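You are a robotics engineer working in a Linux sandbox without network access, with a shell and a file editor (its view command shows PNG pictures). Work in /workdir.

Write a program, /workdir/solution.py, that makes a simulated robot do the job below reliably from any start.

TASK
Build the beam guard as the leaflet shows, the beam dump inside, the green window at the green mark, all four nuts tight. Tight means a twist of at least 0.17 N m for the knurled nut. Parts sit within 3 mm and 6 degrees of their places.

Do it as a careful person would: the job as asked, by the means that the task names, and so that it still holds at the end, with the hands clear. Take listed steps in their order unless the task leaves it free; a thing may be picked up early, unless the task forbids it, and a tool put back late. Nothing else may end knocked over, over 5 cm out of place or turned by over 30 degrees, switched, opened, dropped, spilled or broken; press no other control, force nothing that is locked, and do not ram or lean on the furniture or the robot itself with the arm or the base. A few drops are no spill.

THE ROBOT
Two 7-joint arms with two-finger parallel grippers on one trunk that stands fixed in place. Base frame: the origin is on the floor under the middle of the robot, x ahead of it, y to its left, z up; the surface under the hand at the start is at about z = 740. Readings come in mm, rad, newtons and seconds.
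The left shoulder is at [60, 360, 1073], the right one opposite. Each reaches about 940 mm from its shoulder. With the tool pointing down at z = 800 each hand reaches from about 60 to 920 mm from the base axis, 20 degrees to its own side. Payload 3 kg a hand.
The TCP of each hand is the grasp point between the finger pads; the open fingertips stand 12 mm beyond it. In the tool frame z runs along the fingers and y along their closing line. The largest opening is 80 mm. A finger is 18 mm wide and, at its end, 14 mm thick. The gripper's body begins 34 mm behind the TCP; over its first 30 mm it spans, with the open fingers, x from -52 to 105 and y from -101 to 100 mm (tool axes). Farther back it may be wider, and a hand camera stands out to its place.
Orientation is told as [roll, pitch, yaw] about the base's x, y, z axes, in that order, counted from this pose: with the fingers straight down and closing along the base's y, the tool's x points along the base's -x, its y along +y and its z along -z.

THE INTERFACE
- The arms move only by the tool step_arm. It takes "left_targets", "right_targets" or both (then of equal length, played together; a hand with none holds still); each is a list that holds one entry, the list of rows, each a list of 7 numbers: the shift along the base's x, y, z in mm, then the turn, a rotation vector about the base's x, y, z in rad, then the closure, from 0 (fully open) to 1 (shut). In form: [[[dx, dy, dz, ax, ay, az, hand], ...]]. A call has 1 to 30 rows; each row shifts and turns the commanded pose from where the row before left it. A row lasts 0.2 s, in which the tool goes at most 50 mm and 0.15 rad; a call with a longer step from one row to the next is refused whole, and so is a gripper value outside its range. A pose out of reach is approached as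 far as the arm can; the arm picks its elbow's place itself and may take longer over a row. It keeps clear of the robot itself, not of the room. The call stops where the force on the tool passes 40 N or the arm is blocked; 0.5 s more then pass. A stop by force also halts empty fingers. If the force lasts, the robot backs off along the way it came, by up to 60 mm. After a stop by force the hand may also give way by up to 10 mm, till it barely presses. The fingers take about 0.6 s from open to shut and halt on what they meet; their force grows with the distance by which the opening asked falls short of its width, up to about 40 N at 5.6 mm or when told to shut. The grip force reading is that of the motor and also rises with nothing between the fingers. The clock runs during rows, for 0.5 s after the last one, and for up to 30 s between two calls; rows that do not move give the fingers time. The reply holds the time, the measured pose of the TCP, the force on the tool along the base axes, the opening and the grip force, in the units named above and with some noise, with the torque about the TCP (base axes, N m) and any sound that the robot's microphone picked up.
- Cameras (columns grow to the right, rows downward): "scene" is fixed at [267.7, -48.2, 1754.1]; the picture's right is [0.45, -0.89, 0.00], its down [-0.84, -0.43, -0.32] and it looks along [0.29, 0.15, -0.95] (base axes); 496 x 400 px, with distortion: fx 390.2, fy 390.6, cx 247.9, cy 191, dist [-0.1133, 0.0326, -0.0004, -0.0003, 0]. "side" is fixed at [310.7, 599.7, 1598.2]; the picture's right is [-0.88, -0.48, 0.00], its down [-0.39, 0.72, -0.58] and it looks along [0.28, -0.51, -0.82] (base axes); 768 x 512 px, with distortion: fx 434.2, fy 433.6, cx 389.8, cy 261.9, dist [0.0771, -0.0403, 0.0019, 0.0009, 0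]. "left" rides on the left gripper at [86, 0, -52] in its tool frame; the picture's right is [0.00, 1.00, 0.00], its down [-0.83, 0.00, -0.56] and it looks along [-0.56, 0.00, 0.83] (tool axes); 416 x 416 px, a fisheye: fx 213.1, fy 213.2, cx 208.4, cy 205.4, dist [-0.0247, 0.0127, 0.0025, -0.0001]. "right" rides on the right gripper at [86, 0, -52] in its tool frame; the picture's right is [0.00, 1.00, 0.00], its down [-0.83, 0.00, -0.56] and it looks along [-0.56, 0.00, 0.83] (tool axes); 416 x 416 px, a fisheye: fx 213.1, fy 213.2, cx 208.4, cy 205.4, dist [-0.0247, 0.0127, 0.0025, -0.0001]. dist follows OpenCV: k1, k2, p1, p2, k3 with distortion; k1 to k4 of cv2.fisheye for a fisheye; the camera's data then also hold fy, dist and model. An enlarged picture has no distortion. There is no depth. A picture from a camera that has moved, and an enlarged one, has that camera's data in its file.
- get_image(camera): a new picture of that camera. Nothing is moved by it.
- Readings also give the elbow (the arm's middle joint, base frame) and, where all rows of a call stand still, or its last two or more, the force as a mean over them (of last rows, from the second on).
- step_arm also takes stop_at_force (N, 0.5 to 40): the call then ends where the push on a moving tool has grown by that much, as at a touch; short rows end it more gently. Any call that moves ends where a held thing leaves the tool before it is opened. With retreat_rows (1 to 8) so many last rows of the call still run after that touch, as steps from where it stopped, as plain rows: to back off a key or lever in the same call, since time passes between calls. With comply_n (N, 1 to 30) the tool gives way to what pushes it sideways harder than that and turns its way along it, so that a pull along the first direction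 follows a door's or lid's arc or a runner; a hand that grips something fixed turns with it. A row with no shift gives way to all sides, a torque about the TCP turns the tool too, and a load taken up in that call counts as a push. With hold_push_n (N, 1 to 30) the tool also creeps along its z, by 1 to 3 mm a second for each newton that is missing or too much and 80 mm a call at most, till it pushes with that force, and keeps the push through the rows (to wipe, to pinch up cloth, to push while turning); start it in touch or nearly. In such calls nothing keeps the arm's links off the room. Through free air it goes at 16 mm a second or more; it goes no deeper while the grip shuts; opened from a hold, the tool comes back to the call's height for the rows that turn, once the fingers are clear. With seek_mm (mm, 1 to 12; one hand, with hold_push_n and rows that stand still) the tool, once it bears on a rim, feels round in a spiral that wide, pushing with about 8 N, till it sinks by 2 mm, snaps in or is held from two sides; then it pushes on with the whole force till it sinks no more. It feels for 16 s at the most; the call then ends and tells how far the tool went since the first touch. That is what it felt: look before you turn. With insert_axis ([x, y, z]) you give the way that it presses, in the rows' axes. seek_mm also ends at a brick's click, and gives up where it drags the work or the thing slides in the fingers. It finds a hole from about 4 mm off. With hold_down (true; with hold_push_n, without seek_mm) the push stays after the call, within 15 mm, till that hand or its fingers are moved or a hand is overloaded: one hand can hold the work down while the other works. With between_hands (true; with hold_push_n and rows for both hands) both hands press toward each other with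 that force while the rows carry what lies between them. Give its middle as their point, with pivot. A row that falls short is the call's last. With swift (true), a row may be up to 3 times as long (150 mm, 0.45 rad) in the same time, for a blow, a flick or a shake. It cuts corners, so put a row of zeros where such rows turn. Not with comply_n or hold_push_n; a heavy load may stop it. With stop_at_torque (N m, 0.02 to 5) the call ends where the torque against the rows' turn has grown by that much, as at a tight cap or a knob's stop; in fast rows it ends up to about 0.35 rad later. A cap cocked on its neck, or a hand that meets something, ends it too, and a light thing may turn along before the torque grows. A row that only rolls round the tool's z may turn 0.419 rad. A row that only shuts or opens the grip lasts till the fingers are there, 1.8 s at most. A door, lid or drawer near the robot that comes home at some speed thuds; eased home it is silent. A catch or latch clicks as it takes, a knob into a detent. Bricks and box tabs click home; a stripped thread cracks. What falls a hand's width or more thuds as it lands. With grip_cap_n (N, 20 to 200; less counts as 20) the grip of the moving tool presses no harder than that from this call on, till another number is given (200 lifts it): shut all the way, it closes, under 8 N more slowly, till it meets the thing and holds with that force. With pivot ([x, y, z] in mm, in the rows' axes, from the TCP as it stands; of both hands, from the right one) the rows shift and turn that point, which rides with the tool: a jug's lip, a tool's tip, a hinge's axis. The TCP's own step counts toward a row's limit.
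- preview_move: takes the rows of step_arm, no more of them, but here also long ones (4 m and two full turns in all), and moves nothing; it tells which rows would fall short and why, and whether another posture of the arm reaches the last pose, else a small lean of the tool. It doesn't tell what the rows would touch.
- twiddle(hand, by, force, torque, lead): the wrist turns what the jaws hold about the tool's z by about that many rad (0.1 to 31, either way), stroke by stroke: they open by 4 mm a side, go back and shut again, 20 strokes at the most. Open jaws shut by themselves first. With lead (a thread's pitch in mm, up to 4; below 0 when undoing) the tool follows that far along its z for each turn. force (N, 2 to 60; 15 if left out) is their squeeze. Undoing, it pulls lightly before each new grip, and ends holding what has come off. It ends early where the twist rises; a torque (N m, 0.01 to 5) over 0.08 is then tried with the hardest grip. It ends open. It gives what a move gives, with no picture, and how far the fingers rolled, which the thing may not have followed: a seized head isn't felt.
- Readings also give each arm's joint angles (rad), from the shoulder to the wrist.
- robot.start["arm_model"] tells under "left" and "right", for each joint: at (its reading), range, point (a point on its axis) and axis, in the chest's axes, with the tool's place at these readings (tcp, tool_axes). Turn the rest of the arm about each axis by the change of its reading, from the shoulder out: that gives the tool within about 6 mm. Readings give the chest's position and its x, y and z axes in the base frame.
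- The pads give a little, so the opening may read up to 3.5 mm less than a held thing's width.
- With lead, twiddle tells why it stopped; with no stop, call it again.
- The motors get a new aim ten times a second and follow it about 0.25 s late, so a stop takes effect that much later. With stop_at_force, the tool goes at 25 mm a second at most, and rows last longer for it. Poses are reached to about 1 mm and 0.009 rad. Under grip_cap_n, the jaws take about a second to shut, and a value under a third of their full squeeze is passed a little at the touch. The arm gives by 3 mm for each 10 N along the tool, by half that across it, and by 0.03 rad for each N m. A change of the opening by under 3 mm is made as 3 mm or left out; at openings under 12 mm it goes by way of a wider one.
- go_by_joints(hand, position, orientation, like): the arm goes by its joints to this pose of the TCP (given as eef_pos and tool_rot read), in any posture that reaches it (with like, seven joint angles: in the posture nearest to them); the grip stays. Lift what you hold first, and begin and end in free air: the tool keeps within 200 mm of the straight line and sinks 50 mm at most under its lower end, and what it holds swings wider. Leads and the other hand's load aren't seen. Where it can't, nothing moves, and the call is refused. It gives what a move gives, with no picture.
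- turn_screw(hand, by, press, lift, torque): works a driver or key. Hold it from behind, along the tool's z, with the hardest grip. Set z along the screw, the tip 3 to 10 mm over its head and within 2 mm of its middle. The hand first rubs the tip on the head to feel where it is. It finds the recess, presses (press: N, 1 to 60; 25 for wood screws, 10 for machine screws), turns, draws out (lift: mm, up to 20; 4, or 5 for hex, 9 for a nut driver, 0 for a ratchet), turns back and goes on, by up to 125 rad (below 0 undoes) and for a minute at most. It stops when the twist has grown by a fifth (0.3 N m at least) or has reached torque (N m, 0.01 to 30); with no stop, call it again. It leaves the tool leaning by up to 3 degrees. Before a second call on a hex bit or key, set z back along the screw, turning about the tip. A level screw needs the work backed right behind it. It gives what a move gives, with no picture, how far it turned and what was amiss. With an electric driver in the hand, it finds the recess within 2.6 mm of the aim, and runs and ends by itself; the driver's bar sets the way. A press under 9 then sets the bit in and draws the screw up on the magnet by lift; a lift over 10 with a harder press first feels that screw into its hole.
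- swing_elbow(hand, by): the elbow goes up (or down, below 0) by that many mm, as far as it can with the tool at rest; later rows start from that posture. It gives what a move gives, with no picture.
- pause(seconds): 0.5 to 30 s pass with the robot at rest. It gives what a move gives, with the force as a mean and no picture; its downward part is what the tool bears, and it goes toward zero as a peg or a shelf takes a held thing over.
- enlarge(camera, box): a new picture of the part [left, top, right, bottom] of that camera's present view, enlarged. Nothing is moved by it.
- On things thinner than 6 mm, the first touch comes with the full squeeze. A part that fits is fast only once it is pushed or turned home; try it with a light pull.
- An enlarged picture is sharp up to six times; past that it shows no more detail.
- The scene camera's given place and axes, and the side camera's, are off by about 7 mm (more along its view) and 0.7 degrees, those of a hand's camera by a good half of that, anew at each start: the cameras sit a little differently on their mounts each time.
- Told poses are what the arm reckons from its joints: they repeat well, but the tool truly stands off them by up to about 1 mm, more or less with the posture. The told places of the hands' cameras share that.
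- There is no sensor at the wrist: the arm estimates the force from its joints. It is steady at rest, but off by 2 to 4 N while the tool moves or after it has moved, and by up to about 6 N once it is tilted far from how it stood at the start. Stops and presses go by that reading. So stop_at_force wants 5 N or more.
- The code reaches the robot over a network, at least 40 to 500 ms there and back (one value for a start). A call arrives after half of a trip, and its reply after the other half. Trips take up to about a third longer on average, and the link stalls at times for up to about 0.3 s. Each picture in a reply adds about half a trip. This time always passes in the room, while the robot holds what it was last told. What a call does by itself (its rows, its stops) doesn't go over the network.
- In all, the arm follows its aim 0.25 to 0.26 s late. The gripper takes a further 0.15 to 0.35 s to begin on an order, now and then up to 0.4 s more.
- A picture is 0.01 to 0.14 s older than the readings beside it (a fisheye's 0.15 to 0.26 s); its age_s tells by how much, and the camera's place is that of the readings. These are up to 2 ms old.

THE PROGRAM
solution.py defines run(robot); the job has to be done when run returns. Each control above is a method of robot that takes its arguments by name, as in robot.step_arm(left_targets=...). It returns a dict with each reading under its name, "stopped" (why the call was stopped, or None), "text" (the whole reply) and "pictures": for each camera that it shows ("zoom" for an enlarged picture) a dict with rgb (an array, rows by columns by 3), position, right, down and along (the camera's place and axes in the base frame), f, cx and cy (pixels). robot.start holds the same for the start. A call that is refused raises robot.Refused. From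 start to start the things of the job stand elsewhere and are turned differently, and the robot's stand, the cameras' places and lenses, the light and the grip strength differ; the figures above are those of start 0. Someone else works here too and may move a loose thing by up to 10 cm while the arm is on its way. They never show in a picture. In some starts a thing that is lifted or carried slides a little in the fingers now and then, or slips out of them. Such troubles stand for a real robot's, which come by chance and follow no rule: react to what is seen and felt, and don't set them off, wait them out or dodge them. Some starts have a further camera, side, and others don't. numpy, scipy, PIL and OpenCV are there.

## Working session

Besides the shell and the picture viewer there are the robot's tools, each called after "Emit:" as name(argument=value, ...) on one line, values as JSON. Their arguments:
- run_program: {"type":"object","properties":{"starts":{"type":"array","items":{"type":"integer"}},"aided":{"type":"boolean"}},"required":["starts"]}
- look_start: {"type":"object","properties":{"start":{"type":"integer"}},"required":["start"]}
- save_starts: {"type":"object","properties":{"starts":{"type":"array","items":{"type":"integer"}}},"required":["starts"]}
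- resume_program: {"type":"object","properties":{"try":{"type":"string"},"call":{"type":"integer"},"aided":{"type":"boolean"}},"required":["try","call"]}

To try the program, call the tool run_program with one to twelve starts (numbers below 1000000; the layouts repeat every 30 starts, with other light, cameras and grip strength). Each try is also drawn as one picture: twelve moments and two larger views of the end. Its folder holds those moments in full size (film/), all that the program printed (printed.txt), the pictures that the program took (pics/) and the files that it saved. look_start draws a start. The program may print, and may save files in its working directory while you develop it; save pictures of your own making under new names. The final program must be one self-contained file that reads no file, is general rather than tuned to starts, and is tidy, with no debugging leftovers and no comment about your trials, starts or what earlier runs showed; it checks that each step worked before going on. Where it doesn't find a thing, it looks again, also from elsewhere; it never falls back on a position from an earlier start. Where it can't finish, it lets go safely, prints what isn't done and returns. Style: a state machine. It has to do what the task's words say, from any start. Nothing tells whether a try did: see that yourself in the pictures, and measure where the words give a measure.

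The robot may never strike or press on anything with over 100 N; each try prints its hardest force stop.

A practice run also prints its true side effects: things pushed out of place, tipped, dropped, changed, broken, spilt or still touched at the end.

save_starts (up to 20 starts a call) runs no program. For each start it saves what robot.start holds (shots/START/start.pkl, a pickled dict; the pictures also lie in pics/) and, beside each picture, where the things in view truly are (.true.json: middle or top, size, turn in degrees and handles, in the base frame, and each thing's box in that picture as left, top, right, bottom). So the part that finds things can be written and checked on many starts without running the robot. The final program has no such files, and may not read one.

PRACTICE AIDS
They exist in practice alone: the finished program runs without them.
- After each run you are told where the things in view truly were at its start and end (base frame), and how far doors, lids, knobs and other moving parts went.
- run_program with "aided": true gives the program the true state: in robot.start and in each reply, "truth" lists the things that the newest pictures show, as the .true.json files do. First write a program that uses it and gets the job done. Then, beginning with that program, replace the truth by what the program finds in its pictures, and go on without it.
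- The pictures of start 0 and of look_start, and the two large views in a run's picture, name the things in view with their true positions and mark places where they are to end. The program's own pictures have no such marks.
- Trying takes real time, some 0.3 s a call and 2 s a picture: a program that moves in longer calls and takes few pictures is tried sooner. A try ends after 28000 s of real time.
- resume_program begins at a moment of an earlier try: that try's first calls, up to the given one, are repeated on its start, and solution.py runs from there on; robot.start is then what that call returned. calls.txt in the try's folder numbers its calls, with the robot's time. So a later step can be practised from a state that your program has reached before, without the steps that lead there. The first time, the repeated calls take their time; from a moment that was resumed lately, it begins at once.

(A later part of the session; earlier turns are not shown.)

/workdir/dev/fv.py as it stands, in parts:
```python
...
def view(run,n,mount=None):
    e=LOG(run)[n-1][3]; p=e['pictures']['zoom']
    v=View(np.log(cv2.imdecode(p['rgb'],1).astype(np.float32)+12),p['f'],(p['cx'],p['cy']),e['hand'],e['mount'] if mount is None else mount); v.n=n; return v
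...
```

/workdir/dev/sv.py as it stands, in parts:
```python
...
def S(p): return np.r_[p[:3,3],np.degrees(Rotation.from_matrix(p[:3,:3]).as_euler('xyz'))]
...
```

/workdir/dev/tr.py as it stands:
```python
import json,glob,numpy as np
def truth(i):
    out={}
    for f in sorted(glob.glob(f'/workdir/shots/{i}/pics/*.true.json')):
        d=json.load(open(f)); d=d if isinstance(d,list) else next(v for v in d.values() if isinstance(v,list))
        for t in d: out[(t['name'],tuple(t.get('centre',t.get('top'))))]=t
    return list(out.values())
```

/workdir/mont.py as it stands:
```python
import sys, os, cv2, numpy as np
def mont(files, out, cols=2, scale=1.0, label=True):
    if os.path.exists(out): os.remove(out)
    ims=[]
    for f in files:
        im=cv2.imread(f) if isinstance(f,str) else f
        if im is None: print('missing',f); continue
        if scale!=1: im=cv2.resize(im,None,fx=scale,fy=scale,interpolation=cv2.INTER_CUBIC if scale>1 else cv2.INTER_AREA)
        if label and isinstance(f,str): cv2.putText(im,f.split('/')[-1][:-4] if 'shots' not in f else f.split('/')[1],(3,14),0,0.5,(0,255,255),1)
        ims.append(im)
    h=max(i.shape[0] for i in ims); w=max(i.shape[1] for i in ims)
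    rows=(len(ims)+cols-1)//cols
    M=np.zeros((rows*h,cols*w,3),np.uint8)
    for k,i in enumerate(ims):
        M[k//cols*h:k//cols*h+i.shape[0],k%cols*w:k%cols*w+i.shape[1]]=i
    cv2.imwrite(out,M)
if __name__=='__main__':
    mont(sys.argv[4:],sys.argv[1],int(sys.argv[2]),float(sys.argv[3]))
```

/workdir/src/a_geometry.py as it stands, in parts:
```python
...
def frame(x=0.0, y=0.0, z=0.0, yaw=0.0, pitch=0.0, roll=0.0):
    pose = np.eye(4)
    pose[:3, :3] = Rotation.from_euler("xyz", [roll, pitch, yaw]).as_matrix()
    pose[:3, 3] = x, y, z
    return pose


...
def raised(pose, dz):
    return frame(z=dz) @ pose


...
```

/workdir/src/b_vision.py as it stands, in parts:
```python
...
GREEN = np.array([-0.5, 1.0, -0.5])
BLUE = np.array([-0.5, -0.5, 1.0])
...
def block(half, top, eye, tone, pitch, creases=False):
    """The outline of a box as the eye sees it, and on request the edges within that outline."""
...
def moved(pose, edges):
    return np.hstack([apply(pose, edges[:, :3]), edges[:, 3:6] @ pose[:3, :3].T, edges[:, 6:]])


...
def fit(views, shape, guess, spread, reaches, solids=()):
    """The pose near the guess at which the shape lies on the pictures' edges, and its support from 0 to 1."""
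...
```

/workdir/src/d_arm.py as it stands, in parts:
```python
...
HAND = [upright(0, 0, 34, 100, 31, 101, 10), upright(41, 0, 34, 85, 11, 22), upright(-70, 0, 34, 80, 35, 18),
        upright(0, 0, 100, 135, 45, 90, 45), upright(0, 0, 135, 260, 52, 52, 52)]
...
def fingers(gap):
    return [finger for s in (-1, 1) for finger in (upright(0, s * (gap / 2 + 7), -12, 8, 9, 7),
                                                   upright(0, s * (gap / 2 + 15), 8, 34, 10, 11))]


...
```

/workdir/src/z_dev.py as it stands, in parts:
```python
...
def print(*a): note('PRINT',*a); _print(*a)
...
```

```bash
cd /workdir && cat src/e_bench.py src/f_plan.py
```

```text
# ---------------------------------------------------------------- what is where

AREA = (220, -600, 960, 520)
MAP_CELL = 4.0


def spread_of(kind, shift, height, lean, turn):
    return shift, shift, height, lean, lean, turn if kind.period else 0


def bench_colour(view):
    points = level_grid((330, -450, 750, 450), TABLE, 10)
    colours = view.sample(points)[view.shows(points)]
    return np.median(colours[colours @ LIGHT >= np.median(colours @ LIGHT)], 0)


def distinct(found, distance):
    """The poses with the best support among those that lie close together."""
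    kept = []
    for pose, support in sorted(found, key=lambda pair: -pair[1]):
        if all(apart(pose, other) > distance for other, _ in kept):
            kept.append((pose, support))
    return kept


def has_colour(view, kind, pose, bench):
    colour = np.median(view.sample(apply(pose, kind.patch[None]))[0], 0) - bench
    if kind is NUT:
        return colour @ DARK > 0.5 and 0 < colour @ BLUE < 0.3 and abs(colour @ GREEN) < 0.15
    return kind.paint is None or colour @ kind.paint > max(0.2, *(colour @ tone - 0.01 for tone in (RED, GREEN, BLUE)))


def measure(views, kind, guess, reaches, solids):
    """Fits a loose part. A nut may lie tipped; its pose then has a level y axis."""
    level = frame(*guess[:3, 3], yaw_of(guess))
    sight = unit(views[0].eye - guess[:3, 3])
    pose, support = max((fit(views, kind.shape, frame(*sight * up / sight[2]) @ level, spread_of(kind, 10, 5, 0, 0.1), reaches, solids)
                         for up in ((0, 8) if kind is NUT else (0,))), key=lambda pair: pair[1])
    if kind is NUT and support < 0.75:
        middle = apply(guess, [0, 0, -5])[:2]
        starts = [frame(*middle, TABLE + 13, yaw, tilt) @ frame(z=5) for tilt in (0.8, QUARTER) for yaw in np.arange(8) * np.pi / 4]
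        tipped, backing = max((fit(views, kind.shape, start, spread_of(kind, 10, 5, 0.3, 0), reaches, solids)
                               for start in [pose, guess, *starts]), key=lambda pair: pair[1])
        if backing > support + 0.08:
            return frame(*tipped[:3, 3], np.arctan2(tipped[1, 2], tipped[0, 2]), tilt_of(tipped)), backing
    return pose, support


class Bench:
    def __init__(self):
        self.base = None
        self.fitted = {}     # for each filled seat, its part's pose on the base
        self.loose = []
        self.leaflets = []
        self.room = None     # for each cell of the map, the distance to the nearest cell that is not bare bench

    def guard(self, base=None, fitted=None):
        base, fitted = self.base if base is None else base, self.fitted if fitted is None else fitted
        return [Thing(BASE, base), *(Thing(seat.kind, base @ pose) for seat, pose in fitted.items())]

    def solids(self, without=(), guard=None):
        things = [*self.leaflets, *self.loose, *(guard or (self.guard() if self.base is not None else []))]
        wall = [upright(leaflet.pose[0, 3] + 250, 0, TABLE, 1500, 100, 1000) for leaflet in self.leaflets[:1]]
        return wall + [solid for thing in things if thing not in without for solid in thing.solids()]

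    def room_at(self, points):
        cells = np.round((points[..., :2] - AREA[:2]) / MAP_CELL).astype(int)
        return self.room[tuple(np.clip(cells, 0, np.array(self.room.shape) - 1).T)]

    def find_leaflets(self, views):
        face = np.array([(96.5 * (t - 1), y, 265 * t) for t in np.linspace(0.02, 0.4, 8) for y in np.linspace(-200, 200, 30)])
        tones, found = [bench_colour(view) for view in views], []
        for view in views:
            for guess, _ in scan(view, moved(frame(z=TABLE), LEAFLET.outline), LEAFLET, (650, -900, 1050, 900), 12):
                if abs(yaw_of(guess)) < 0.6:
                    pose, support = fit(views, leaflet_shape, raised(guess, TABLE), (30, 30, 1, 0, 0, 0.1), (30, 20, 12, 8, 5))
                    points = apply(pose, face)[None]
                    colours = np.vstack([(v.sample(points) - tone)[v.shows(points)] for v, tone in zip(views, tones)])
                    card = np.sum((colours @ BLUE > 0.08) & (colours @ LIGHT > -0.25)) / (len(colours) + 20)
                    if card > 0.5 and support > 0.25:
                        found.append((pose, support * card))
        self.leaflets = [Thing(LEAFLET, pose) for pose, _ in sorted(distinct(found, 400), key=lambda pair: abs(pair[0][1, 3]))]

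    def map_room(self, views):
        grid, bare = level_grid(AREA, TABLE, MAP_CELL), False
        for view in views:
            colour = view.sample(grid, 1.0) - bench_colour(view)
            bare |= (np.abs(colour @ BLUE) < 0.1) & (np.abs(colour @ GREEN) < 0.07) & (colour @ LIGHT > -0.6) & view.shows(grid)
        self.room = cv2.distanceTransform(bare.astype(np.uint8), cv2.DIST_L2, 5) * MAP_CELL

    def fit_base(self, views, guess, reaches):
        """Fits the base, leaving out the edges that its own parts hide."""
        parts = [solid for thing in self.guard(guess)[1:] for solid in thing.solids()]
        return fit(views, base_shape, guess, (2 * reaches[0], 2 * reaches[0], 1.5, 0, 0, 0.03 * reaches[0]), reaches, parts)

    def find_base(self, views):
        roofed, found = STEPS[4][0] in self.fitted, []
        kind, z = (ROOF, PLATE_TOP + STEPS[4][0].pose[2, 3]) if roofed else (BASE, PLATE_TOP)
        for view in views:
            for guess, _ in scan(view, moved(frame(z=z), kind.outline), kind, AREA, 2):
                found += [self.fit_base(views, raised(guess, PLATE_TOP) @ turn, (10, 6, 4)) for turn in QUARTERS]
        pose, support = max(found, key=lambda pair: pair[1], default=(None, 0))
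        if support < 0.35:
            raise Setback("the base is not to be seen")
        self.base = pose

    def sightings(self, view, kind, area, count, solids):
        """The loose parts of one kind that a view may show, each with its support."""
        found, tone = [], bench_colour(view)
        for guess, _ in scan(view, moved(frame(z=kind.top), kind.outline), kind, area, count):
            guess = raised(guess, kind.top)
            middle = guess[None, :3, 3]
            if any(solid.hides(middle, view.eye)[0] for solid in solids) or np.abs(apply(inv(self.base), middle)[0, :2]).max() < 88:
                continue
            found.append(fit([view], kind.shape, guess, spread_of(kind, 10, 3, 0, 0.1), (6, 4, 2.5, 1.5), solids))
        return [(pose, support) for pose, support in found if support > kind.sure and has_colour(view, kind, pose, tone)]

    def find_parts(self, views):
        self.loose = []
        for kind in (POST, PANEL, WINDOW, ROOF, DUMP, NUT):
            wanted, solids = sum(seat.kind is kind and seat not in self.fitted for seat in SEATS), self.solids()
            seen = [pair for view in views for pair in self.sightings(view, kind, AREA, 2 * wanted + 8, solids)] if wanted else []
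            votes = [(pose, sum(support ** 2 for other, support in seen if apart(pose, other) < 18)) for pose, _ in distinct(seen, 20)]
            for guess, _ in distinct(votes, 20)[:wanted]:
                pose, support = measure(views, kind, guess, (6, 4, 2.5, 1.5), solids)
                self.loose.append(Thing(kind, pose if support > kind.sure else guess))
# ---------------------------------------------------------------- what to move next, and how

CLEARANCE = 3.5
LEANS = (0.2, -0.2, 0.45, -0.45, 0.7, -0.7, 0.9, -0.9, 1.1, -1.1)
FINISHED = {seat: seat.pose for seat in SEATS}


@dataclass
class Errand:
    """One arm takes one thing from its origin to a target, which is a seat or a free spot on the bench."""
    thing: Thing
    arm: Arm
    grip: np.ndarray
    origin: np.ndarray
    target: np.ndarray
    seat: Seat
    strain: float


def clearance(points, solids):
    middle = points.mean(0)
    radius = norm(points - middle, axis=1).max()
    return min([solid.distance(points).min() for solid in solids if solid.distance(middle) < radius + 60] + [60])


def easiest(errands):
    return min((errand for errand in errands if errand), key=lambda errand: errand.strain, default=None)


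class Planner:
    def __init__(self, bench, arms):
        self.bench, self.arms = bench, arms

    def strain(self, arm, hand, gap, rise, solids):
        """How awkward a pose of the hand is; infinite if it is out of reach or too close to something."""
        slack = min(arm.slack(hand), arm.slack(raised(hand, rise)))
        if slack < 0 or tilt_of(hand) > 1.15:
            return np.inf
        skin = apply(hand, hand_skin(gap))
        height = skin[:, 2] - TABLE
        if height.min() < 0.5:
            return np.inf
        free = min(clearance(skin, solids), height[:len(HAND_SKIN)].min() - 6)
        if free < CLEARANCE:
            return np.inf
        clutter = sum(np.mean(self.bench.room_at(skin[height < limit]) == 0) for limit in (20, 75) if height.min() < limit)
        return 40 / (min(slack, 150) + 10) + 20 / free + 4 * tilt_of(hand) + 3 * clutter

    def errand(self, thing, targets, solids, seat=None, leans=(0,)):
        """The easiest way to bring the thing to one of the targets, if there is one."""
        kind, options = thing.kind, []
        for arm, lean in product(self.arms, leans):
            grip = kind.grip(lean)
            taking, origin = min(((self.strain(arm, thing.pose @ turn @ grip, kind.opening, 40, solids), thing.pose @ turn)
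                                  for turn in kind.turns()), key=lambda pair: pair[0])
            if taking < np.inf:
                rise = seat.entry + 10 if seat else 40
                placing, target = min(((self.strain(arm, pose @ grip, kind.opening, rise, solids) + 3 * tilt_of(pose), pose)
                                       for pose in targets), key=lambda pair: pair[0])
                if placing < np.inf:
                    options.append(Errand(thing, arm, grip, origin, target, seat, taking + placing))
        return easiest(options)

    def fitting(self, thing, seat, solids):
        return self.errand(thing, [self.bench.base @ seat.pose @ turn for turn in thing.kind.turns()], solids, seat)

    def free_spots(self, thing):
        """Bare places clear of the finished guard: the roomiest ones between the arms, and the nearest ones."""
        bench = self.bench
        spots = level_grid((330, -450, 820, 450), TABLE, 10).reshape(-1, 3)
        spots = spots[bench.room_at(spots) > max(solid.half[0] for solid in thing.kind.solids) + 22]
        solids = bench.solids([thing], bench.guard(fitted=FINISHED))
        low, high = (np.min([solid.distance(spots + (0, 0, z)) for solid in solids], 0) for z in (5, 115))
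        slack = np.array([230 - np.abs(norm(spots[:, :2] - arm.shoulder[:2], axis=1) - 530) for arm in self.arms])
        room, way = np.minimum(low, 60) + np.minimum(high, 120), norm(spots[:, :2] - thing.pose[:2, 3], axis=1)
        found = []
        for score, reach, count in ((room - 0.05 * way, slack.min(0), 3), (room - way, slack.max(0), 1)):
            best = [i for i in np.argsort(-score) if low[i] > 40 and way[i] > 40 and reach[i] > 0][:200]
            found.append([pose for pose, _ in distinct([(frame(*spots[i]), score[i]) for i in best], 60)[:count]])
        return found

    def shifting(self, thing):
        """An errand that stands the thing on a free spot. A nut may be let go a little tipped, as it rights itself."""
        kind = thing.kind
        if kind in (PANEL, WINDOW) or thing.shifted:
            return None
        tips, solids = (0, 0.4, -0.4) if tilt_of(thing.pose) > 0.3 else (0,), self.bench.solids([thing])
        for spots in filter(None, self.free_spots(thing)):
            targets = [raised(spot, kind.top - TABLE + 3 + 5 * abs(tip)) @ frame(yaw=yaw, pitch=tip)
                       for spot in spots for yaw in np.arange(12) * np.pi / 6 for tip in tips]
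            if errand := self.errand(thing, targets, solids) or self.errand(thing, targets, solids, leans=LEANS):
                return errand
        return None

    def awkward_nuts(self):
        """The loose nuts that could not be taken straight from above once the guard stands."""
        bench = self.bench
        solids = bench.solids(bench.loose, bench.guard(fitted=FINISHED))
        return [thing for thing in bench.loose if thing.kind is NUT
                and (tilt_of(thing.pose) > 0.3 or min(self.strain(arm, thing.pose @ turn @ NUT.grip(0), NUT.opening + 6, 40, solids)
                                                      for arm in self.arms for turn in NUT.turns()) == np.inf)]

    def blockers(self, thing):
        """The loose things round this one, the nearest first."""
        others = [other for other in self.bench.loose if other is not thing and apart(other.pose, thing.pose) < 125]
        return sorted((other for other in others if other.pose[2, 3] > thing.pose[2, 3] + 20), key=lambda other: apart(other.pose, thing.pose))

    def next_errand(self, seats):
        """Clears awkward nuts while that is easy, fills one of the seats, or else makes room for that."""
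        bench = self.bench
        for nut in self.awkward_nuts():
            if errand := self.shifting(nut):
                return errand
        things = [thing for thing in bench.loose if thing.kind is seats[0].kind]
        if errand := easiest(self.fitting(thing, seat, bench.solids([thing])) for thing in things for seat in seats):
            return errand
        for thing in [*things, *(other for thing in things for other in self.blockers(thing))]:
            if errand := self.shifting(thing):
                return errand
        return None

    def sweep(self, arm, nut, solids):
        """The widest range of yaws through which the hand can turn a nut on its rod, as its first and last pose."""
        hand = frame(*nut[:3, 3]) @ NUT.grip(0)
        poses = [hand @ frame(yaw=arm.middle_yaw(hand) + roll) for roll in np.linspace(1, -1, 21) * (arm.roll_limit - 0.05)]
        runs = [list(run) for free, run in groupby(poses, lambda pose: self.strain(arm, pose, NUT.opening, 40, solids) < np.inf) if free]
        return max(runs, key=len, default=[])

    def out_of_reach(self, base):
        """By how much the farthest rod of a base at this pose lies beyond the arms."""
        hands = [frame(*apply(base, [x, y, 245])) for x, y in RODS]
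        return -min(max(arm.slack(hand @ frame(yaw=arm.middle_yaw(hand))) for arm in self.arms) for hand in hands)
```

```bash
cd /workdir && cat src/g_job.py
```

```text
# ---------------------------------------------------------------- the job

OVERHEAD = TABLE + 162      # above this, only the leaflets and the wall are in the way
LOOKOUT = TABLE + 240
FINE = (3, 2, 1.2, 0.8, 0.5)
TRIALS = [(0, 0), (0, 0), (0, 0.9), (0, -0.9), (1.2, 0), (-1.2, 0), (1.2, 1.6), (-1.2, -1.6), (-1.2, 1.6), (1.2, -1.6)]
TWIST = 0.25                # N m, at which a nut counts as tight
MOST_SETBACKS = 10


class State(Enum):
    SURVEY = auto()
    PLAN = auto()
    PULL = auto()
    PICK = auto()
    SET_DOWN = auto()
    INSERT = auto()
    CHECK = auto()
    TIGHTEN = auto()
    RECOVER = auto()
    DONE = auto()
    GIVE_UP = auto()


class Job:
    def __init__(self, robot):
        self.robot = robot
        self.arms = [Arm(robot, "left"), Arm(robot, "right")]
        self.bench = Bench()
        self.planner = Planner(self.bench, self.arms)
        self.errand = None
        self.sighted_by = None      # the arm that measured the base last
        self.tightened = dict.fromkeys(STEPS[-1], 0)
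        self.setbacks = 0

    def run(self):
        state = State.SURVEY
        while state not in (State.DONE, State.GIVE_UP):
            try:
                state = getattr(self, state.name.lower())()
            except (Setback, self.robot.Refused) as trouble:
                print(f"{state.name}: {trouble}")
                self.setbacks += 1
                state = State.RECOVER if self.setbacks < MOST_SETBACKS else State.GIVE_UP
        self.finish()

    # ------------------------------------------------ getting about

    def travel(self, arm, goal):
        """Goes up and across, as low as is clear, and ends over the goal."""
        skin, solids = arm.skin(), self.bench.solids()
        floor = OVERHEAD - min((skin @ pose[2, :3]).min() for pose in (arm.aim, goal))
        end = at_height(goal, max(floor, goal[2, 3]))
        routes = [[arm.aim, *(arm.within_reach(at_height(pose, max(z, pose[2, 3]))) for pose in (arm.aim, end)), end]
                  for z in (floor, max(floor, TABLE + 290), TABLE + 390)]
        route = max(routes, key=lambda route: min(12, *(clearance(apply(pose, skin), solids) for a, b in zip(route[1:], route[2:])
                                                        for pose in arm.path(a, b, 20, 0.2))))
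        for pose in route[1:-1]:
            if norm(pose - arm.aim) > 1 and norm(pose - end) > 0.01:
                arm.move(pose)
        arm.move(end, rest=2)

    def park(self, arm):
        place = frame(380, 540 * arm.outward, TABLE + 360)
        if apart(arm.pose, place) > 20:
            self.travel(arm, place)

    def clear_way(self, arm):
        for other in self.arms:
            if other is not arm:
                self.park(other)

    def look_out(self, arm, hand, height=LOOKOUT):
        """Takes the hand, upright, to a height over a pose, or as near as it reaches."""
        self.travel(arm, arm.within_reach(frame(*hand[:2, 3], height, yaw_of(hand))))

    # ------------------------------------------------ measuring

    def calibrate(self, arm):
        base, views = at_height(self.bench.base, PLATE_TOP), []
        self.clear_way(arm)
        for roll, aside in ((2.0, 0), (0.7, 60), (0.7, -60), (-0.7, 0), (-2.0, 0)):
            yaw = arm.middle_yaw(base) + roll * arm.outward
            self.look_out(arm, frame(*base[:3, 3], yaw) @ frame(30, aside), TABLE + 280)
            views.append(arm.look(apply(base, corners((88, 88, 0))), 20))
        mount, base, support = fit_mount(views, base_shape, base)
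        if support < 0.4:
            raise Setback("the base is not where it was seen")
        arm.mount, arm.calibrated, self.bench.base, self.sighted_by = mount, True, base, arm

    def sight_base(self, arm, detail=None):
        """Measures the base anew from where the hand is, with a close view of the given point."""
        bench = self.bench
        views = [arm.look(Thing(BASE, bench.base).corners(), 10)]
        if detail is not None:
            views.append(arm.look(detail[None], 22))
        pose, support = bench.fit_base(views, bench.base, (6, 4, *FINE))
        if support < 0.35:
            raise Setback("the base is not where it was seen")
        bench.base, self.sighted_by = pose, arm
        return views

    def sight_load(self, arm):
        """Measures how the held part sits in the fingers now."""
        kind, guess = arm.load.kind, arm.pose @ arm.load.pose
        if not arm.holds(kind):
            raise Setback(f"the {kind.name} has slipped out")
        view = arm.look(Thing(kind, guess).corners(), 15)
        view.screen = arm.solids(load=False)
        spread = (3, 0.5, 6, 0.005, 0.05, 0.01 if kind.period else 0)
        pose, support = max((fit([view], kind.shape, raised(guess, -slid), spread, FINE) for slid in (0, 4, 8, 12)),
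                            key=lambda pair: pair[1] - 0.005 * abs(pair[0][2, 3] - guess[2, 3]))
        if support < kind.sure:
            raise Setback(f"the {kind.name} does not sit in the fingers as it should")
        arm.load.pose = inv(view.hand) @ pose

    def sight_loose(self, arm, thing, views, reaches):
        pose, support = measure(views, thing.kind, thing.pose, reaches, self.bench.solids([thing]))
        if support < thing.kind.sure:
            raise Setback(f"the {thing.kind.name} is not where it was seen")
        thing.pose = pose

    def step_aside(self, arm, distance):
        """Moves the hand sideways for a second angle of view, to the side with more reach."""
        self.travel(arm, max((arm.aim @ frame(0, side * distance) for side in (1, -1)), key=lambda pose: min(arm.slack(pose), 50) - pose[0, 3] / 99))

    def sight_seat(self, arm, seat, guess):
        """Measures a part on the base from two places over it. Gives its pose on the base, or None if it is not there."""
        bench = self.bench
        self.sight_base(arm)
        part = Thing(seat.kind, bench.base @ guess)
        top = part.corners()[part.corners()[:, 2] > part.pose[2, 3] - 40]
        views = [arm.look(top, 15)]
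        self.step_aside(arm, 80)
        views.append(arm.look(top, 15))
        others = bench.guard(fitted={other: pose for other, pose in bench.fitted.items() if other is not seat})
        solids = [solid for thing in others for solid in thing.solids()]
        pose, support = max((fit(views, seat.kind.shape, raised(part.pose, up), spread_of(seat.kind, 2, 6, 0, 0.04), FINE, solids)
                             for up in (0, -3, 5)), key=lambda pair: pair[1])
        return inv(bench.base) @ pose if support > seat.kind.sure else None

    # ------------------------------------------------ states

    def survey(self):
        """Looks over the bench from four places, which differ each time."""
        bench, shots = self.bench, []
        dx, dy = 50 * np.sin(2.0 * self.setbacks), 60 * np.sin(1.3 * self.setbacks)
        for x, arm in product((436, 680), self.arms):
            self.look_out(arm, frame(x + dx, 215 * arm.outward + dy), TABLE + 390)
            shots.append((arm, arm.overview()))
        views = [view for _, view in shots]
        bench.find_leaflets(views)
        bench.find_base(views)
        self.sighted_by = None
        for arm in self.arms:
            if not arm.calibrated:
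                self.calibrate(arm)
        for arm, view in shots:
            view.pose = view.hand @ arm.mount
        bench.find_leaflets(views)
        bench.map_room(views)
        bench.find_parts(views)
        return State.PLAN

    def plan(self):
        bench = self.bench
        if not bench.fitted and self.planner.out_of_reach(bench.base) > -8:
            return State.PULL
        if any(seat in bench.fitted and not rounds for seat, rounds in self.tightened.items()):
            return State.TIGHTEN
        for step in STEPS:
            if seats := [seat for seat in step if seat not in bench.fitted]:
                self.errand = self.planner.next_errand(seats)
                if self.errand is None:
                    raise Setback(f"no {seats[0].kind.name} is to be had")
                return State.PICK
        return State.TIGHTEN if min(self.tightened.values()) < 2 else State.DONE

    def pull(self):
        """Draws the bare base into reach with the shut fingers in its round pocket."""
        bench = self.bench
        start = bench.base
        way = np.array([-min(self.planner.out_of_reach(start) + 22, 44), 0, 0])
        hands = [(arm, frame(*start[:2, 3], PLATE_TOP + 8.5, yaw_of(start)) @ turn) for arm in self.arms for turn in QUARTERS]
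        arm, hand = min(hands, key=lambda pair: self.planner.strain(*pair, 0, 40, bench.solids()[:-5] + Thing(BASE, start).solids()[1:]))
        self.clear_way(arm)
        self.look_out(arm, hand)
        self.sight_base(arm)
        hand = bench.base @ inv(start) @ hand
        arm.open_to(0)
        arm.move(raised(hand, 15), step=12)
        if arm.lower(hand, 7) > 2:
            raise Setback("the fingers missed the pocket")
        arm.move(frame(*way) @ frame(-5) @ hand, step=3, stop_at_force=30)
        arm.move(frame(5) @ arm.aim)
        bench.base = frame(*(arm.pose - hand)[:2, 3]) @ bench.base
        self.look_out(arm, arm.aim)
        arm.open_to(80)
        self.sight_base(arm)
        return State.PLAN

    def pick(self):
        errand, bench = self.errand, self.bench
        arm, thing, kind = errand.arm, errand.thing, errand.thing.kind
        self.clear_way(arm)
        if errand.seat and self.sighted_by is not arm:
            place = inv(bench.base) @ errand.target
            self.look_out(arm, frame(*bench.base[:3, 3], yaw_of(errand.target @ errand.grip)))
            self.sight_base(arm)
            errand.target = bench.base @ place
        self.look_out(arm, errand.origin @ errand.grip)
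        arm.open_to(kind.opening)
        self.watch_posts(arm, thing)
        views = [arm.look(thing.corners(), 20)]
        self.step_aside(arm, 70)
        views.append(arm.look(thing.corners(), 20))
        self.sight_loose(arm, thing, views, (8, 5, 3, 2, 1.2))
        if self.differs(errand):
            return State.PLAN
        hand = kind.like(thing.pose, errand.origin) @ errand.grip
        self.travel(arm, hand)
        arm.move(raised(hand, 45), step=15, rest=2)
        views.append(arm.look(thing.corners(), 10))
        self.sight_loose(arm, thing, views[1:], FINE)
        if self.differs(errand):
            return State.PLAN
        errand.origin = kind.like(thing.pose, errand.origin)
        hand = errand.origin @ errand.grip
        arm.settle(raised(hand, kind.depth + 20))
        if arm.lower(hand, 7) > 3:
            raise Setback(f"the fingers met something beside the {kind.name}")
        hold = inv(arm.pose) @ errand.origin
        arm.open_to(0)
        if not arm.holds(kind):
            raise Setback(f"the fingers did not close on the {kind.name}")
        bench.loose.remove(thing)
        arm.load = Thing(kind, hold)
        arm.move(raised(arm.aim, 30), step=8)
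        return State.INSERT if errand.seat else State.SET_DOWN

    def differs(self, errand):
        """Whether the thing lies so unlike the plan that it needs a new one."""
        change = untwist(inv(errand.origin) @ errand.thing.kind.like(errand.thing.pose, errand.origin))
        return norm(change[:2]) > 4 or norm(change[3:]) > 0.15

    def watch_posts(self, arm, thing):
        """Makes sure that no post has been stood where the hand is to come down."""
        bench, (x, y) = self.bench, thing.pose[:2, 3]
        view = arm.look(apply(frame(x, y, POST.top, yaw_of(arm.pose)), corners((80, 125, 0))), 0)
        known = [other for other in bench.loose if other.kind is POST]
        if known:
            for pose, support in bench.sightings(view, POST, (x - 140, y - 140, x + 140, y + 140), 4, bench.solids(known)):
                if support > 0.55 and min(apart(pose, other.pose) for other in known) > 10:
                    raise Setback("a post is not where it was seen")

    def put(self, arm, aim, entry):
        """Lowers the held part to the pose that aim() gives, feeling round for the way in, and lets go."""
        kind = arm.load.kind
        for offset in TRIALS:
            target = aim()
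            self.sight_load(arm)
            hand = target @ frame(*offset) @ inv(arm.load.pose)
            arm.move(raised(hand, entry + 10), step=12)
            arm.settle(raised(hand, entry + 5))
            above = arm.lower(raised(hand, -3), 7) - 3
            if above < min(entry - 3, 9):
                arm.open_to(kind.opening)
                arm.load = None
                arm.move(raised(arm.aim, 30), step=10)
                return target
            print(f"The {kind.name} stops {above:.0f} mm over its place.")
            arm.move(raised(arm.aim, max(entry + 10 - above, 10)), step=10)
        raise Setback(f"the {kind.name} does not go in")

    def put_loose(self, arm, target):
        def aim():
            self.travel(arm, target @ inv(arm.load.pose))
            return target

        kind = arm.load.kind
        self.put(arm, aim, 25)
        self.bench.loose.append(Thing(kind, frame(*target[:2, 3], kind.top, yaw_of(target)), shifted=True))

    def set_down(self):
        self.put_loose(self.errand.arm, raised(self.errand.target, -3))
        return State.PLAN

    def insert(self):
        def aim():
            self.travel(arm, bench.base @ place @ inv(arm.load.pose))
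            self.sight_base(arm, apply(bench.base, [*place[:2, 3], ROD_TOP - 5]) if seat.kind in (POST, NUT) else None)
            return bench.base @ place

        bench, arm, seat = self.bench, self.errand.arm, self.errand.seat
        place = inv(bench.base) @ self.errand.target
        self.errand.target = self.put(arm, aim, seat.entry)
        return State.CHECK

    def check(self):
        """Looks whether the part is in its seat. If it sits badly it counts as loose, to be taken again."""
        errand, bench = self.errand, self.bench
        arm, seat = errand.arm, errand.seat
        self.errand = None
        guess = raised(inv(bench.base) @ errand.target, 6 if seat.kind is NUT else 0)
        self.clear_way(arm)
        self.look_out(arm, errand.target @ errand.grip)
        bench.fitted[seat] = guess
        try:
            pose = self.sight_seat(arm, seat, guess)
        finally:
            del bench.fitted[seat]
        if pose is None:
            return State.SURVEY
        error = untwist(inv(guess) @ pose)
        if norm(error[:2]) < (4 if seat.kind in (PANEL, WINDOW) else 2.5) and error[2] < 2.5 and abs(error[5]) < 0.09:
            bench.fitted[seat] = pose
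            return State.PLAN
        bench.loose.append(Thing(seat.kind, bench.base @ pose))
        self.setbacks += 1
        return State.PLAN if self.setbacks < MOST_SETBACKS else State.GIVE_UP

    def tighten(self):
        """Turns a nut down stroke by stroke, until it has withstood the twist twice and is seen to sit on the roof."""
        bench = self.bench
        seat = min((seat for seat in self.tightened if seat in bench.fitted), key=self.tightened.get)
        solids = bench.solids(guard=bench.guard(fitted={other: pose for other, pose in bench.fitted.items() if other is not seat}))
        nut = bench.base @ bench.fitted[seat]
        arm, sweep = max(((arm, self.planner.sweep(arm, nut, solids)) for arm in self.arms),
                         key=lambda pair: len(pair[1]) + 6 * (pair[0] is self.sighted_by))
        if len(sweep) < 3:
            raise Setback("there is no room to turn a nut")
        self.clear_way(arm)
        self.look_out(arm, sweep[0], OVERHEAD + 30)
        arm.open_to(NUT.opening)
        self.sight_nut(arm, seat, 0)
        nut = bench.base @ bench.fitted[seat]
        first = frame(*nut[:3, 3], yaw_of(sweep[0])) @ NUT.grip(0)
        stroke = arm.roll(sweep[0]) - arm.roll(sweep[-1])
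        self.travel(arm, first)
        arm.settle(raised(first, 20))
        if arm.lower(first, 7) > 3:
            raise Setback("the fingers met something beside the nut")
        left, held, turned = max(bench.fitted[seat][2, 3] - seat.pose[2, 3], 0), self.tightened[seat], 0.0
        while held < 2 and turned < 2 * np.pi * (left + 2.5):
            arm.move(raised(first, -min(turned / (2 * np.pi), left)))
            arm.open_to(0)
            if not arm.holds(NUT):
                raise Setback("the fingers did not close on the nut")
            start = arm.roll(arm.pose)
            stopped = arm.move(arm.aim @ frame(yaw=-min(stroke, 1.2) if held else -stroke), turn=0.06 if held else 0.41, stop_at_torque=TWIST)
            held = held + 1 if stopped else 0
            turned += start - arm.roll(arm.pose)
            arm.open_to(NUT.opening)
            arm.move(arm.aim @ frame(yaw=start - arm.roll(arm.aim)), turn=0.41)
        self.look_out(arm, arm.aim, OVERHEAD + 30)
        self.sight_nut(arm, seat, left)
        if held < 2 or bench.fitted[seat][2, 3] > seat.pose[2, 3] + 1.5:
            self.tightened[seat] = 0
            raise Setback("a nut is not tight yet")
        self.tightened[seat] += 1
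        return State.PLAN

    def sight_nut(self, arm, seat, sunk):
        pose = self.sight_seat(arm, seat, raised(self.bench.fitted[seat], -sunk))
        if pose is None:
            raise Setback("a nut is not to be seen on its rod")
        self.bench.fitted[seat] = pose

    def recover(self):
        """Puts back what is still held and takes the hands up."""
        dropped = False
        for arm in self.arms:
            if arm.load and arm.holds(arm.load.kind):
                self.put_loose(arm, self.errand.origin)
            dropped |= arm.load is not None
            if arm.closure == 1:
                arm.open_to(max(arm.gap + 14, 30))
            arm.load = None
            self.park(arm)
            arm.open_to(80)
        return State.CHECK if dropped and self.errand.seat else State.SURVEY

    def finish(self):
        try:
            self.recover()
        except (Setback, self.robot.Refused) as trouble:
            print(f"The hands could not be cleared: {trouble}")
        undone = [f"{seat.kind.name} not fitted" for seat in SEATS if seat not in self.bench.fitted]
        undone += ["nut not tight" for seat, rounds in self.tightened.items() if seat in self.bench.fitted and not rounds]
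        print("Not done: " + ", ".join(undone) if undone else "The beam guard is built and its nuts are tight.")


def run(robot):
    Job(robot).run()
```

```bash
cd /workdir && cat src/y_ex.py src/z_dev.py mk.sh dev/t16.py dev/fv.py dev/ed.py dev/calls.py; ls runs dev
```

```text
_plan=Job.plan
def _ex_plan(self):
    if not hasattr(self,'todo'):
        try: return _plan(self)
        except Setback as e:
            print('EXERCISE',e); self.todo=[t.pose for t in self.bench.loose]
    while self.todo:
        p=self.todo[0]; t=min(self.bench.loose,key=lambda t:apart(t.pose,p))
        e=self.planner.errand(t,[t.pose@q for q in t.kind.turns()],self.bench.solids([t])) if apart(t.pose,p)<15 and tilt_of(t.pose)<.2 else None
        if e: self.errand=e; return State.PICK
        self.todo.pop(0)
    return State.DONE
Job.plan=_ex_plan
_sd=Job.set_down
def _ex_sd(self):
    if not hasattr(self,'todo'): return _sd(self)
    self.todo.pop(0); e=self.errand; a=e.arm
    self.travel(a,a.within_reach(frame(*self.bench.base[:2,3],900,yaw_of(a.aim)))); self.sight_load(a)
    self.put_loose(a,e.origin); return State.PLAN
Job.set_down=_ex_sd


# ======== development only
import pickle, time, traceback, sys
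np.set_printoptions(suppress=True,precision=2,linewidth=200)
def S(p): return np.r_[p[:3,3],np.degrees(Rotation.from_matrix(p[:3,:3]).as_euler('xyz'))]
class Rec:
    def __init__(s,robot):
        s.robot=robot; s.start=robot.start; s.Refused=robot.Refused; s.log=[]; s.tag=None; s.n=0; s.t=0; s.q7=9
    def __getattr__(s,name):
        def call(**k):
            d=getattr(s.robot,name)(**k); s.n+=1; s.t=d.get('time_s',s.t)
            e={a:b for a,b in d.items() if a!='pictures'}
            e['pictures']={c:{**p,'rgb':cv2.imencode('.jpg',p['rgb'],[1,95])[1]} for c,p in d.get('pictures',{}).items()}
            s.log.append((s.tag,name,k,e))
            if d.get('stopped') and 'asked' not in d['stopped']: note('STOP',d['stopped'][:150])
            for l in d['text'].split('\n'):
                if l.lower().startswith(('sound','heard','micro')) or 'thud' in l or 'crack' in l: note('SOUND',l[:100])
            return d
        return call
REC=None; LINES=[]; FITS=[]
def note(*a): LINES.append(f'{REC.n} {REC.t:.0f} '+' '.join(map(str,a)))
_print=print
def print(*a): note('PRINT',*a); _print(*a)
def _wrap(cls,name,after):
    f=getattr(cls,name)
    def g(self,*a,**k):
        r=f(self,*a,**k); after(self,r,*a,**k); return r
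    setattr(cls,name,g)
def _state(name):
    f=getattr(Job,name)
    def g(self):
        REC.tag=name; e=self.errand
        if name!='plan': note('==',name.upper(),*((e.thing.kind.name,e.arm.side,S(e.origin),'->',S(e.target),f'strain {e.strain:.1f}') if name=='pick' else ()))
        pickle.dump(dict(n=REC.n,state=name,bench=dict(base=self.bench.base,fitted=[(SEATS.index(s),p) for s,p in self.bench.fitted.items()],loose=[(t.kind.name,t.pose) for t in self.bench.loose],leaflets=[t.pose for t in self.bench.leaflets]),mounts=[a.mount for a in self.arms]),open('states.pkl','ab'))
        return f(self)
    setattr(Job,name,g)
for _n in State:
    if hasattr(Job,_n.name.lower()): _state(_n.name.lower())
def _win(s,v,*a): v.n=REC.n; REC.log[-1][3]['mount']=s.mount; REC.log[-1][3]['hand']=v.hand
_wrap(Arm,'window',_win)
_wrap(Arm,'lower',lambda s,r,*a,**k:note(f'   lower {r:.1f}',np.array(REC.log[-1][3][s.side+'_ft_force'])))
def _mv(s,r,*a,**k):
    if 'stop_at_torque' in k: e=REC.log[-1][3]; note('   stroke',r,f'roll {s.roll(s.pose):.2f} q7 {e[s.side+"_joint angles"][6]} z {s.pose[2,3]:.1f} gap {s.gap} grip {e[s.side+"_grasp_force"]}',np.array(e[s.side+'_ft_force']))
_wrap(Arm,'move',_mv)
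_wrap(Job,'calibrate',lambda s,r,arm:note('   mount',arm.side,S(inv(MOUNT)@arm.mount),S(s.bench.base)))
_wrap(Bench,'find_parts',lambda s,r,v:note('   parts',*[f'{t.kind.name[-4:]}{S(t.pose)[[0,1,2,4]].round().astype(int)}' for t in s.loose],'leaf',*[S(t.pose)[[0,1,5]].round() for t in s.leaflets]))
_fit=fit; _best={}
def fit(views,shape,guess,spread,reaches,solids=()):
    r=_fit(views,shape,guess,spread,reaches,solids)
    if r[1]>=_best.get(shape,(0,0,0,-1))[3]: _best[shape]=([getattr(v,'n',None) for v in views],guess,r[0],r[1],list(solids)+views[-1].screen)
    return r
def _sight(name):
    f=getattr(Job,name)
    def g(self,arm,*a):
        _best.clear(); old=arm.load.pose if arm.load else None
        try: return f(self,arm,*a)
        finally:
            for k in (BASE,DUMP,POST,PANEL,WINDOW,ROOF,NUT):
                if k.shape in _best and (k is not BASE or name=='sight_base'):
                    ns,gs,p,s,sol=_best[k.shape]; FITS.append((name,k.name,ns,p,s,[(x.pose,x.half,x.radius) for x in sol]))
                    note('  ',name[6:],k.name[-4:],f'{s:.2f}',*((S(arm.load.pose),) if name=='sight_load' else (S(inv(self.bench.base)@p),) if name=='sight_seat' else (S(p)[[0,1,2,4,5]],'d',S(inv(gs)@p)[[0,1,2,5]])))
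    setattr(Job,name,g)
for _n in ('sight_base','sight_load','sight_loose','sight_seat'): _sight(_n)
def run(robot):
    global REC
    REC=Rec(robot)
    try: Job(REC).run()
    except Exception: note(traceback.format_exc()); _print(traceback.format_exc()[-600:])
    finally:
        pickle.dump(REC.log,open('log.pkl','wb')); pickle.dump(FITS,open('fits.pkl','wb')); open('notes.txt','w').write('\n'.join(LINES)+'\n')
cd /workdir/src; cat a_*.py b_*.py c_*.py d_*.py e_*.py f_*.py g_*.py $1 > ../solution.py; python3 -c "import sys; sys.path.insert(0,'/workdir'); import solution"
from fv import *
for run,ns in(('014_start0',(211,298)),('014_start3',(210,236,262,287))):
    for n in ns:
        v=view(run,n); kind=WINDOW if n==287 else PANEL; g=v.hand@frame(z=3); sol=[s.moved(v.hand) for s in [HAND[0],*fingers(4.3)]]
        print(n,*[(S(inv(v.hand)@q)[[0,2,4]].round(1),round(float(s),2)) for q,s in (fit([v],kind.shape,raised(g,-d),(3,.5,6,.005,.05,.01),(3,2,1.2,.8,.5),sol) for d in(0,4,8,12))])
from sv import *
KINDS={k.name:k for k in (BASE,DUMP,POST,PANEL,WINDOW,ROOF,NUT)}
_L={}
def LOG(run):
    if run not in _L: _L[run]=load('/workdir/runs/'+run)
    return _L[run]
def view(run,n,mount=None):
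    e=LOG(run)[n-1][3]; p=e['pictures']['zoom']
    v=View(np.log(cv2.imdecode(p['rgb'],1).astype(np.float32)+12),p['f'],(p['cx'],p['cy']),e['hand'],e['mount'] if mount is None else mount); v.n=n; return v
def fits(run): return [(a,KINDS[k],ns,p,s,[Solid(*x) for x in sol]) for a,k,ns,p,s,sol in pickle.load(open(f'/workdir/runs/{run}/fits.pkl','rb'))]
def states(run):
    f=open(f'/workdir/runs/{run}/states.pkl','rb'); out=[]
    while True:
        try: out.append(pickle.load(f))
        except EOFError: return out
if __name__=='__main__':
    out=[]
    for arg in sys.argv[1:]:
        run,ns=arg.split(':'); F=fits(run)
        for n in map(int,ns.split(',')):
            v=view(run,n); f=[f for f in F if n in f[2]]
            out.append((f'{run[9:]}:{n} '+(f'{f[-1][0][6:]} {f[-1][4]:.2f}' if f else ''),draw(v,f[-1][1].shape,f[-1][3],solids=f[-1][5]) if f else rgb(v)))
    show(out,cols=min(4,len(out)),scale=.9)
def ed(name,*pairs):
    p='/workdir/src/'+name; s=open(p).read()
    for a,b in zip(pairs[::2],pairs[1::2]):
        if isinstance(a,tuple):
            i=s.index(a[0]); j=s.index(a[1],i) if a[1] else len(s); s=s[:i]+b+s[j:]
        else:
            assert s.count(a)==1,(name,s.count(a),a); s=s.replace(a,b)
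    open(p,'w').write(s)
from ld import *
L=load(sys.argv[1] if '/' in sys.argv[1] else '/workdir/runs/'+sys.argv[1])
for r in sys.argv[2:]:
  a,b=map(int,r.split('-'))
  for i,(tag,name,k,e) in enumerate(L,1):
    if a<=i<=b and name=='step_arm':
        s='left' if 'left_targets' in k else 'right'; R=np.array(k[s+'_targets'][0])
        print(i,e['time_s'],s[0],len(R),R[:,:6].sum(0).round(1)[[0,1,2,5]],np.array(e[s+'_eef_pos']),e[s+'_tool_rot'][2],np.array(e[s+'_ft_force']),e[s+'_wrist_torque'][2],e[s+'_finger_gap'],e[s+'_grasp_force'],(e['stopped'] or '')[11:18],e.get('heard',''))
dev:
arm0.py
base0.py
calls.py
core0.py
ed.py
fit0.py
fv.py
ld.py
p1.py
p2.py
sv.py
t1.py
t10.py
t11.py
t12.py
t13.py
t14.py
t15.py
t16.py
t17.py
t2.py
t3.py
t4.py
t5.py
t6.py
t7.py
t8.py
t9.py
tr.py
vis.py

runs:
003_start0
004_start0
005_start0
006_start0
007_start11
007_start12
007_start15
007_start17
007_start2
007_start23
007_start26
007_start5
007_start7
007_start9
008_start0
009_start0
010_start0
011_start0
012_start0
013_start0
014_start0
014_start1
014_start3
```

```bash
cd /workdir/dev && cat sv.py ld.py | head -70; cat > t18.py <<'E'
from fv import *
for th in (2.5,2.4,2.3,2.2):
  print(th)
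  for run,ns in(('014_start0',(211,298)),('014_start3',(210,236,262,287))):
    for n in ns:
        v=view(run,n); tone=GREEN if n==287 else BLUE; g=v.hand@frame(z=3); sol=[s.moved(v.hand) for s in [HAND[0],*fingers(4.3)]]
        sh=lambda eye: block((53, th, 52), 0, eye, tone, 4, creases=True)
        print(n,*[(S(inv(v.hand)@q)[[0,2,4]].round(1),round(float(s),2)) for q,s in (fit([v],sh,raised(g,-d),(3,.5,6,.005,.05,.01),(3,2,1.2,.8,.5),sol) for d in(0,4,8,12))])
E
python3 t18.py
```

```text
from ld import *
from tr import truth
import time
for f in ('a_geometry','b_vision','c_kit','d_arm','e_bench','f_plan'): exec(open(f'/workdir/src/{f}.py').read())
def told_pose(p):
    pose=frame(*p['position']); pose[:3,:3]=Rotation.from_matrix(np.column_stack([p[k] for k in('right','down','along')])).as_matrix(); return pose
def mk(p,mount=MOUNT): return View(np.log(p['rgb'].astype(np.float32)+12),p['f'],(p['cx'],p['cy']),told_pose(p)@inv(MOUNT),mount)
def survey(n):
    P=pics(f'/workdir/runs/007_start{n}','survey'); return [stitch([mk(p) for t,p in P[i:i+4]],MOUNT) for i in range(0,16,4)]
def rgb(v): return np.clip(np.exp(v.log)-12,0,255).astype(np.uint8)
def draw(v,shape,pose,col=(255,0,0),im=None,solids=(),r=12):
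    im=rgb(v) if im is None else im
    P=apply(pose,shape(apply(inv(pose),v.eye))[:,:3])
    for s in solids: P=P[~s.hides(P,v.eye)]
    for u in v.project(P):
        if np.abs(u).max()<3000: cv2.circle(im,(int((u[0]-.5)*16),int((u[1]-.5)*16)),r,col,-1,cv2.LINE_AA,4)
    return im
def S(p): return np.r_[p[:3,3],np.degrees(Rotation.from_matrix(p[:3,:3]).as_euler('xyz'))]
NAMES={BASE:'guard base',DUMP:'beam dump',POST:'slotted post',PANEL:'guard panel',WINDOW:'laser window',ROOF:'guard roof',NUT:'knurled nut'}
import pickle,cv2,glob,sys,numpy as np
sys.path.insert(0,'/workdir'); sys.path.insert(0,'/workdir/dev')
from mont import mont
np.set_printoptions(suppress=True,precision=2,linewidth=200)
def rundir(run): return glob.glob(f'/workdir/runs/{int(run):03d}_*')[0] if not isinstance(run,str) else run
def load(run): return pickle.load(open(rundir(run)+'/log.pkl','rb'))
def pics(run,pre=''):
    out=[]
    for tag,name,k,e in load(run):
        for c,p in e['pictures'].items():
            if str(tag).startswith(pre): out.append((tag,{**p,'rgb':cv2.imdecode(p['rgb'],1),'camera':k.get('camera')}))
    return out
def show(items,out='/workdir/tmp/a.png',cols=4,scale=1.0):
    ims=[]
    for tag,p in items:
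        im=np.ascontiguousarray((p['rgb'] if isinstance(p,dict) else p)[...,::-1]).copy()
        if scale!=1: im=cv2.resize(im,None,fx=scale,fy=scale,interpolation=cv2.INTER_CUBIC if scale>1 else cv2.INTER_AREA)
        cv2.putText(im,str(tag),(3,14),0,0.45,(0,255,255),1); ims.append(im)
    mont(ims,out,cols)
2.5
211 (array([0.9, 0.8, 0.3]), 0.63) (array([ 2.5, -1.9,  0.8]), 0.75) (array([ 2.5, -1.9,  0.8]), 0.75) (array([ 2.1, -4.2,  0.3]), 0.62)
298 (array([1.7, 2.6, 2.8]), 0.65) (array([1.4, 0.3, 0.2]), 0.55) (array([-0.1, -5.1,  0.6]), 0.56) (array([ 0.5, -6.6,  0.7]), 0.52)
210 (array([1.3, 0.5, 1.1]), 0.86) (array([1.5, 0.1, 1.2]), 0.85) (array([-0.4, -0.8, -0.1]), 0.77) (array([-0.4, -2.2, -0.2]), 0.77)
236 (array([2.3, 0.1, 1.4]), 0.82) (array([ 2.6, -0.5,  1.5]), 0.82) (array([ 2.2, -1.4,  1.2]), 0.74) (array([ 1.5, -5.5,  0.3]), 0.64)
262 (array([-0.1,  5.1,  0.5]), 0.87) (array([1.6, 0.9, 1.1]), 0.85) (array([-0.1, -2.6, -0.3]), 0.66) (array([ 0.9, -8.2, -0.3]), 0.55)
287 (array([0.4, 1.7, 0.2]), 0.5) (array([1. , 0.4, 0.4]), 0.47) (array([ 0.4, -3. , -0.3]), 0.57) (array([ 0.5, -4.1, -0.4]), 0.57)
2.4
211 (array([0.8, 1. , 0.2]), 0.62) (array([ 2.5, -1.9,  0.8]), 0.79) (array([ 2.5, -1.9,  0.8]), 0.79) (array([ 2.3, -4.8,  0.3]), 0.62)
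298 (array([1.7, 2.7, 2.8]), 0.6) (array([1.4, 0.5, 0.5]), 0.57) (array([ 0.4, -3.8,  0.9]), 0.46) (array([ 0.2, -5.7,  0.6]), 0.46)
210 (array([0.6, 2. , 0.8]), 0.92) (array([0.8, 1.5, 0.9]), 0.85) (array([0.4, 0.7, 0.6]), 0.83) (array([ 0.9, -0.9,  0.7]), 0.73)
236 (array([1.9, 1.7, 1.3]), 0.95) (array([2.1, 1.1, 1.4]), 0.87) (array([1.8, 0.2, 1.1]), 0.79) (array([ 1.2, -4.9,  0.2]), 0.67)
262 (array([1.5, 1.7, 1.1]), 0.85) (array([1.6, 0.9, 1.1]), 0.77) (array([ 1.8, -0.8,  1. ]), 0.66) (array([ 1.9, -6.7,  0.5]), 0.62)
287 (array([0.2, 2.1, 0.1]), 0.54) (array([0.8, 0.7, 0.4]), 0.46) (array([ 0. , -2.1, -0.5]), 0.58) (array([ 0.3, -5.6, -0.7]), 0.52)
2.3
211 (array([ 1.6, -0.4,  0.5]), 0.7) (array([ 2.5, -1.9,  0.8]), 0.75) (array([ 2.5, -1.9,  0.8]), 0.76) (array([ 2.1, -3.4,  0.4]), 0.61)
298 (array([1.6, 2.7, 2.9]), 0.69) (array([2. , 0.5, 0.7]), 0.63) (array([ 0.1, -2.8,  1. ]), 0.49) (array([-0.1, -5.2,  0.6]), 0.46)
210 (array([-0.1,  3.4,  0.6]), 0.91) (array([0.1, 3. , 0.7]), 0.92) (array([0.4, 2.4, 0.8]), 0.87) (array([ 0.8, -8.6, -0.2]), 0.55)
236 (array([1.1, 3.3, 1. ]), 0.98) (array([1.2, 2.3, 1. ]), 0.92) (array([1.4, 1.8, 1.1]), 0.9) (array([ 1.4, -8.4, -0.1]), 0.57)
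262 (array([0.9, 3.1, 0.9]), 0.87) (array([1. , 2.1, 0.9]), 0.9) (array([1.4, 0.9, 1. ]), 0.73) (array([ 1.6, -7.5,  0.2]), 0.64)
287 (array([0. , 2.5, 0. ]), 0.67) (array([0.2, 2. , 0.1]), 0.68) (array([ 0. ,  0.2, -0.2]), 0.55) (array([ 0.1, -5.6, -0.8]), 0.49)
2.2
211 (array([1.1, 0.4, 0.3]), 0.68) (array([ 2.4, -1.9,  0.8]), 0.72) (array([ 2.4, -1.9,  0.8]), 0.72) (array([ 1.3, -2.5, -0. ]), 0.6)
298 (array([1.8, 2.5, 2.8]), 0.73) (array([ 2.4, -0.1,  0.2]), 0.64) (array([ 1.1, -1.8, -0.1]), 0.53) (array([ 0.8, -4.7, -0.8]), 0.49)
210 (array([-0.8,  4.9,  0.3]), 0.92) (array([-1.2,  5.7,  0.2]), 0.92) (array([-0.9,  5.1,  0.3]), 0.92) (array([-0. , -8.8, -0.7]), 0.55)
236 (array([0.5, 4.5, 0.8]), 0.93) (array([0.6, 3.5, 0.8]), 0.94) (array([0.1, 4.6, 0.6]), 0.96) (array([-0. , -7.2, -0.8]), 0.69)
262 (array([0.2, 4.4, 0.7]), 0.95) (array([0.4, 3.4, 0.6]), 0.95) (array([0.8, 2.3, 0.8]), 0.86) (array([ 0.9, -8.3, -0.3]), 0.62)
287 (array([-0.6,  3.7, -0.2]), 0.66) (array([-0.2,  2.8, -0. ]), 0.67) (array([-0. ,  0.6, -0.2]), 0.56) (array([ 0.2, -4.8, -0.6]), 0.49)
```

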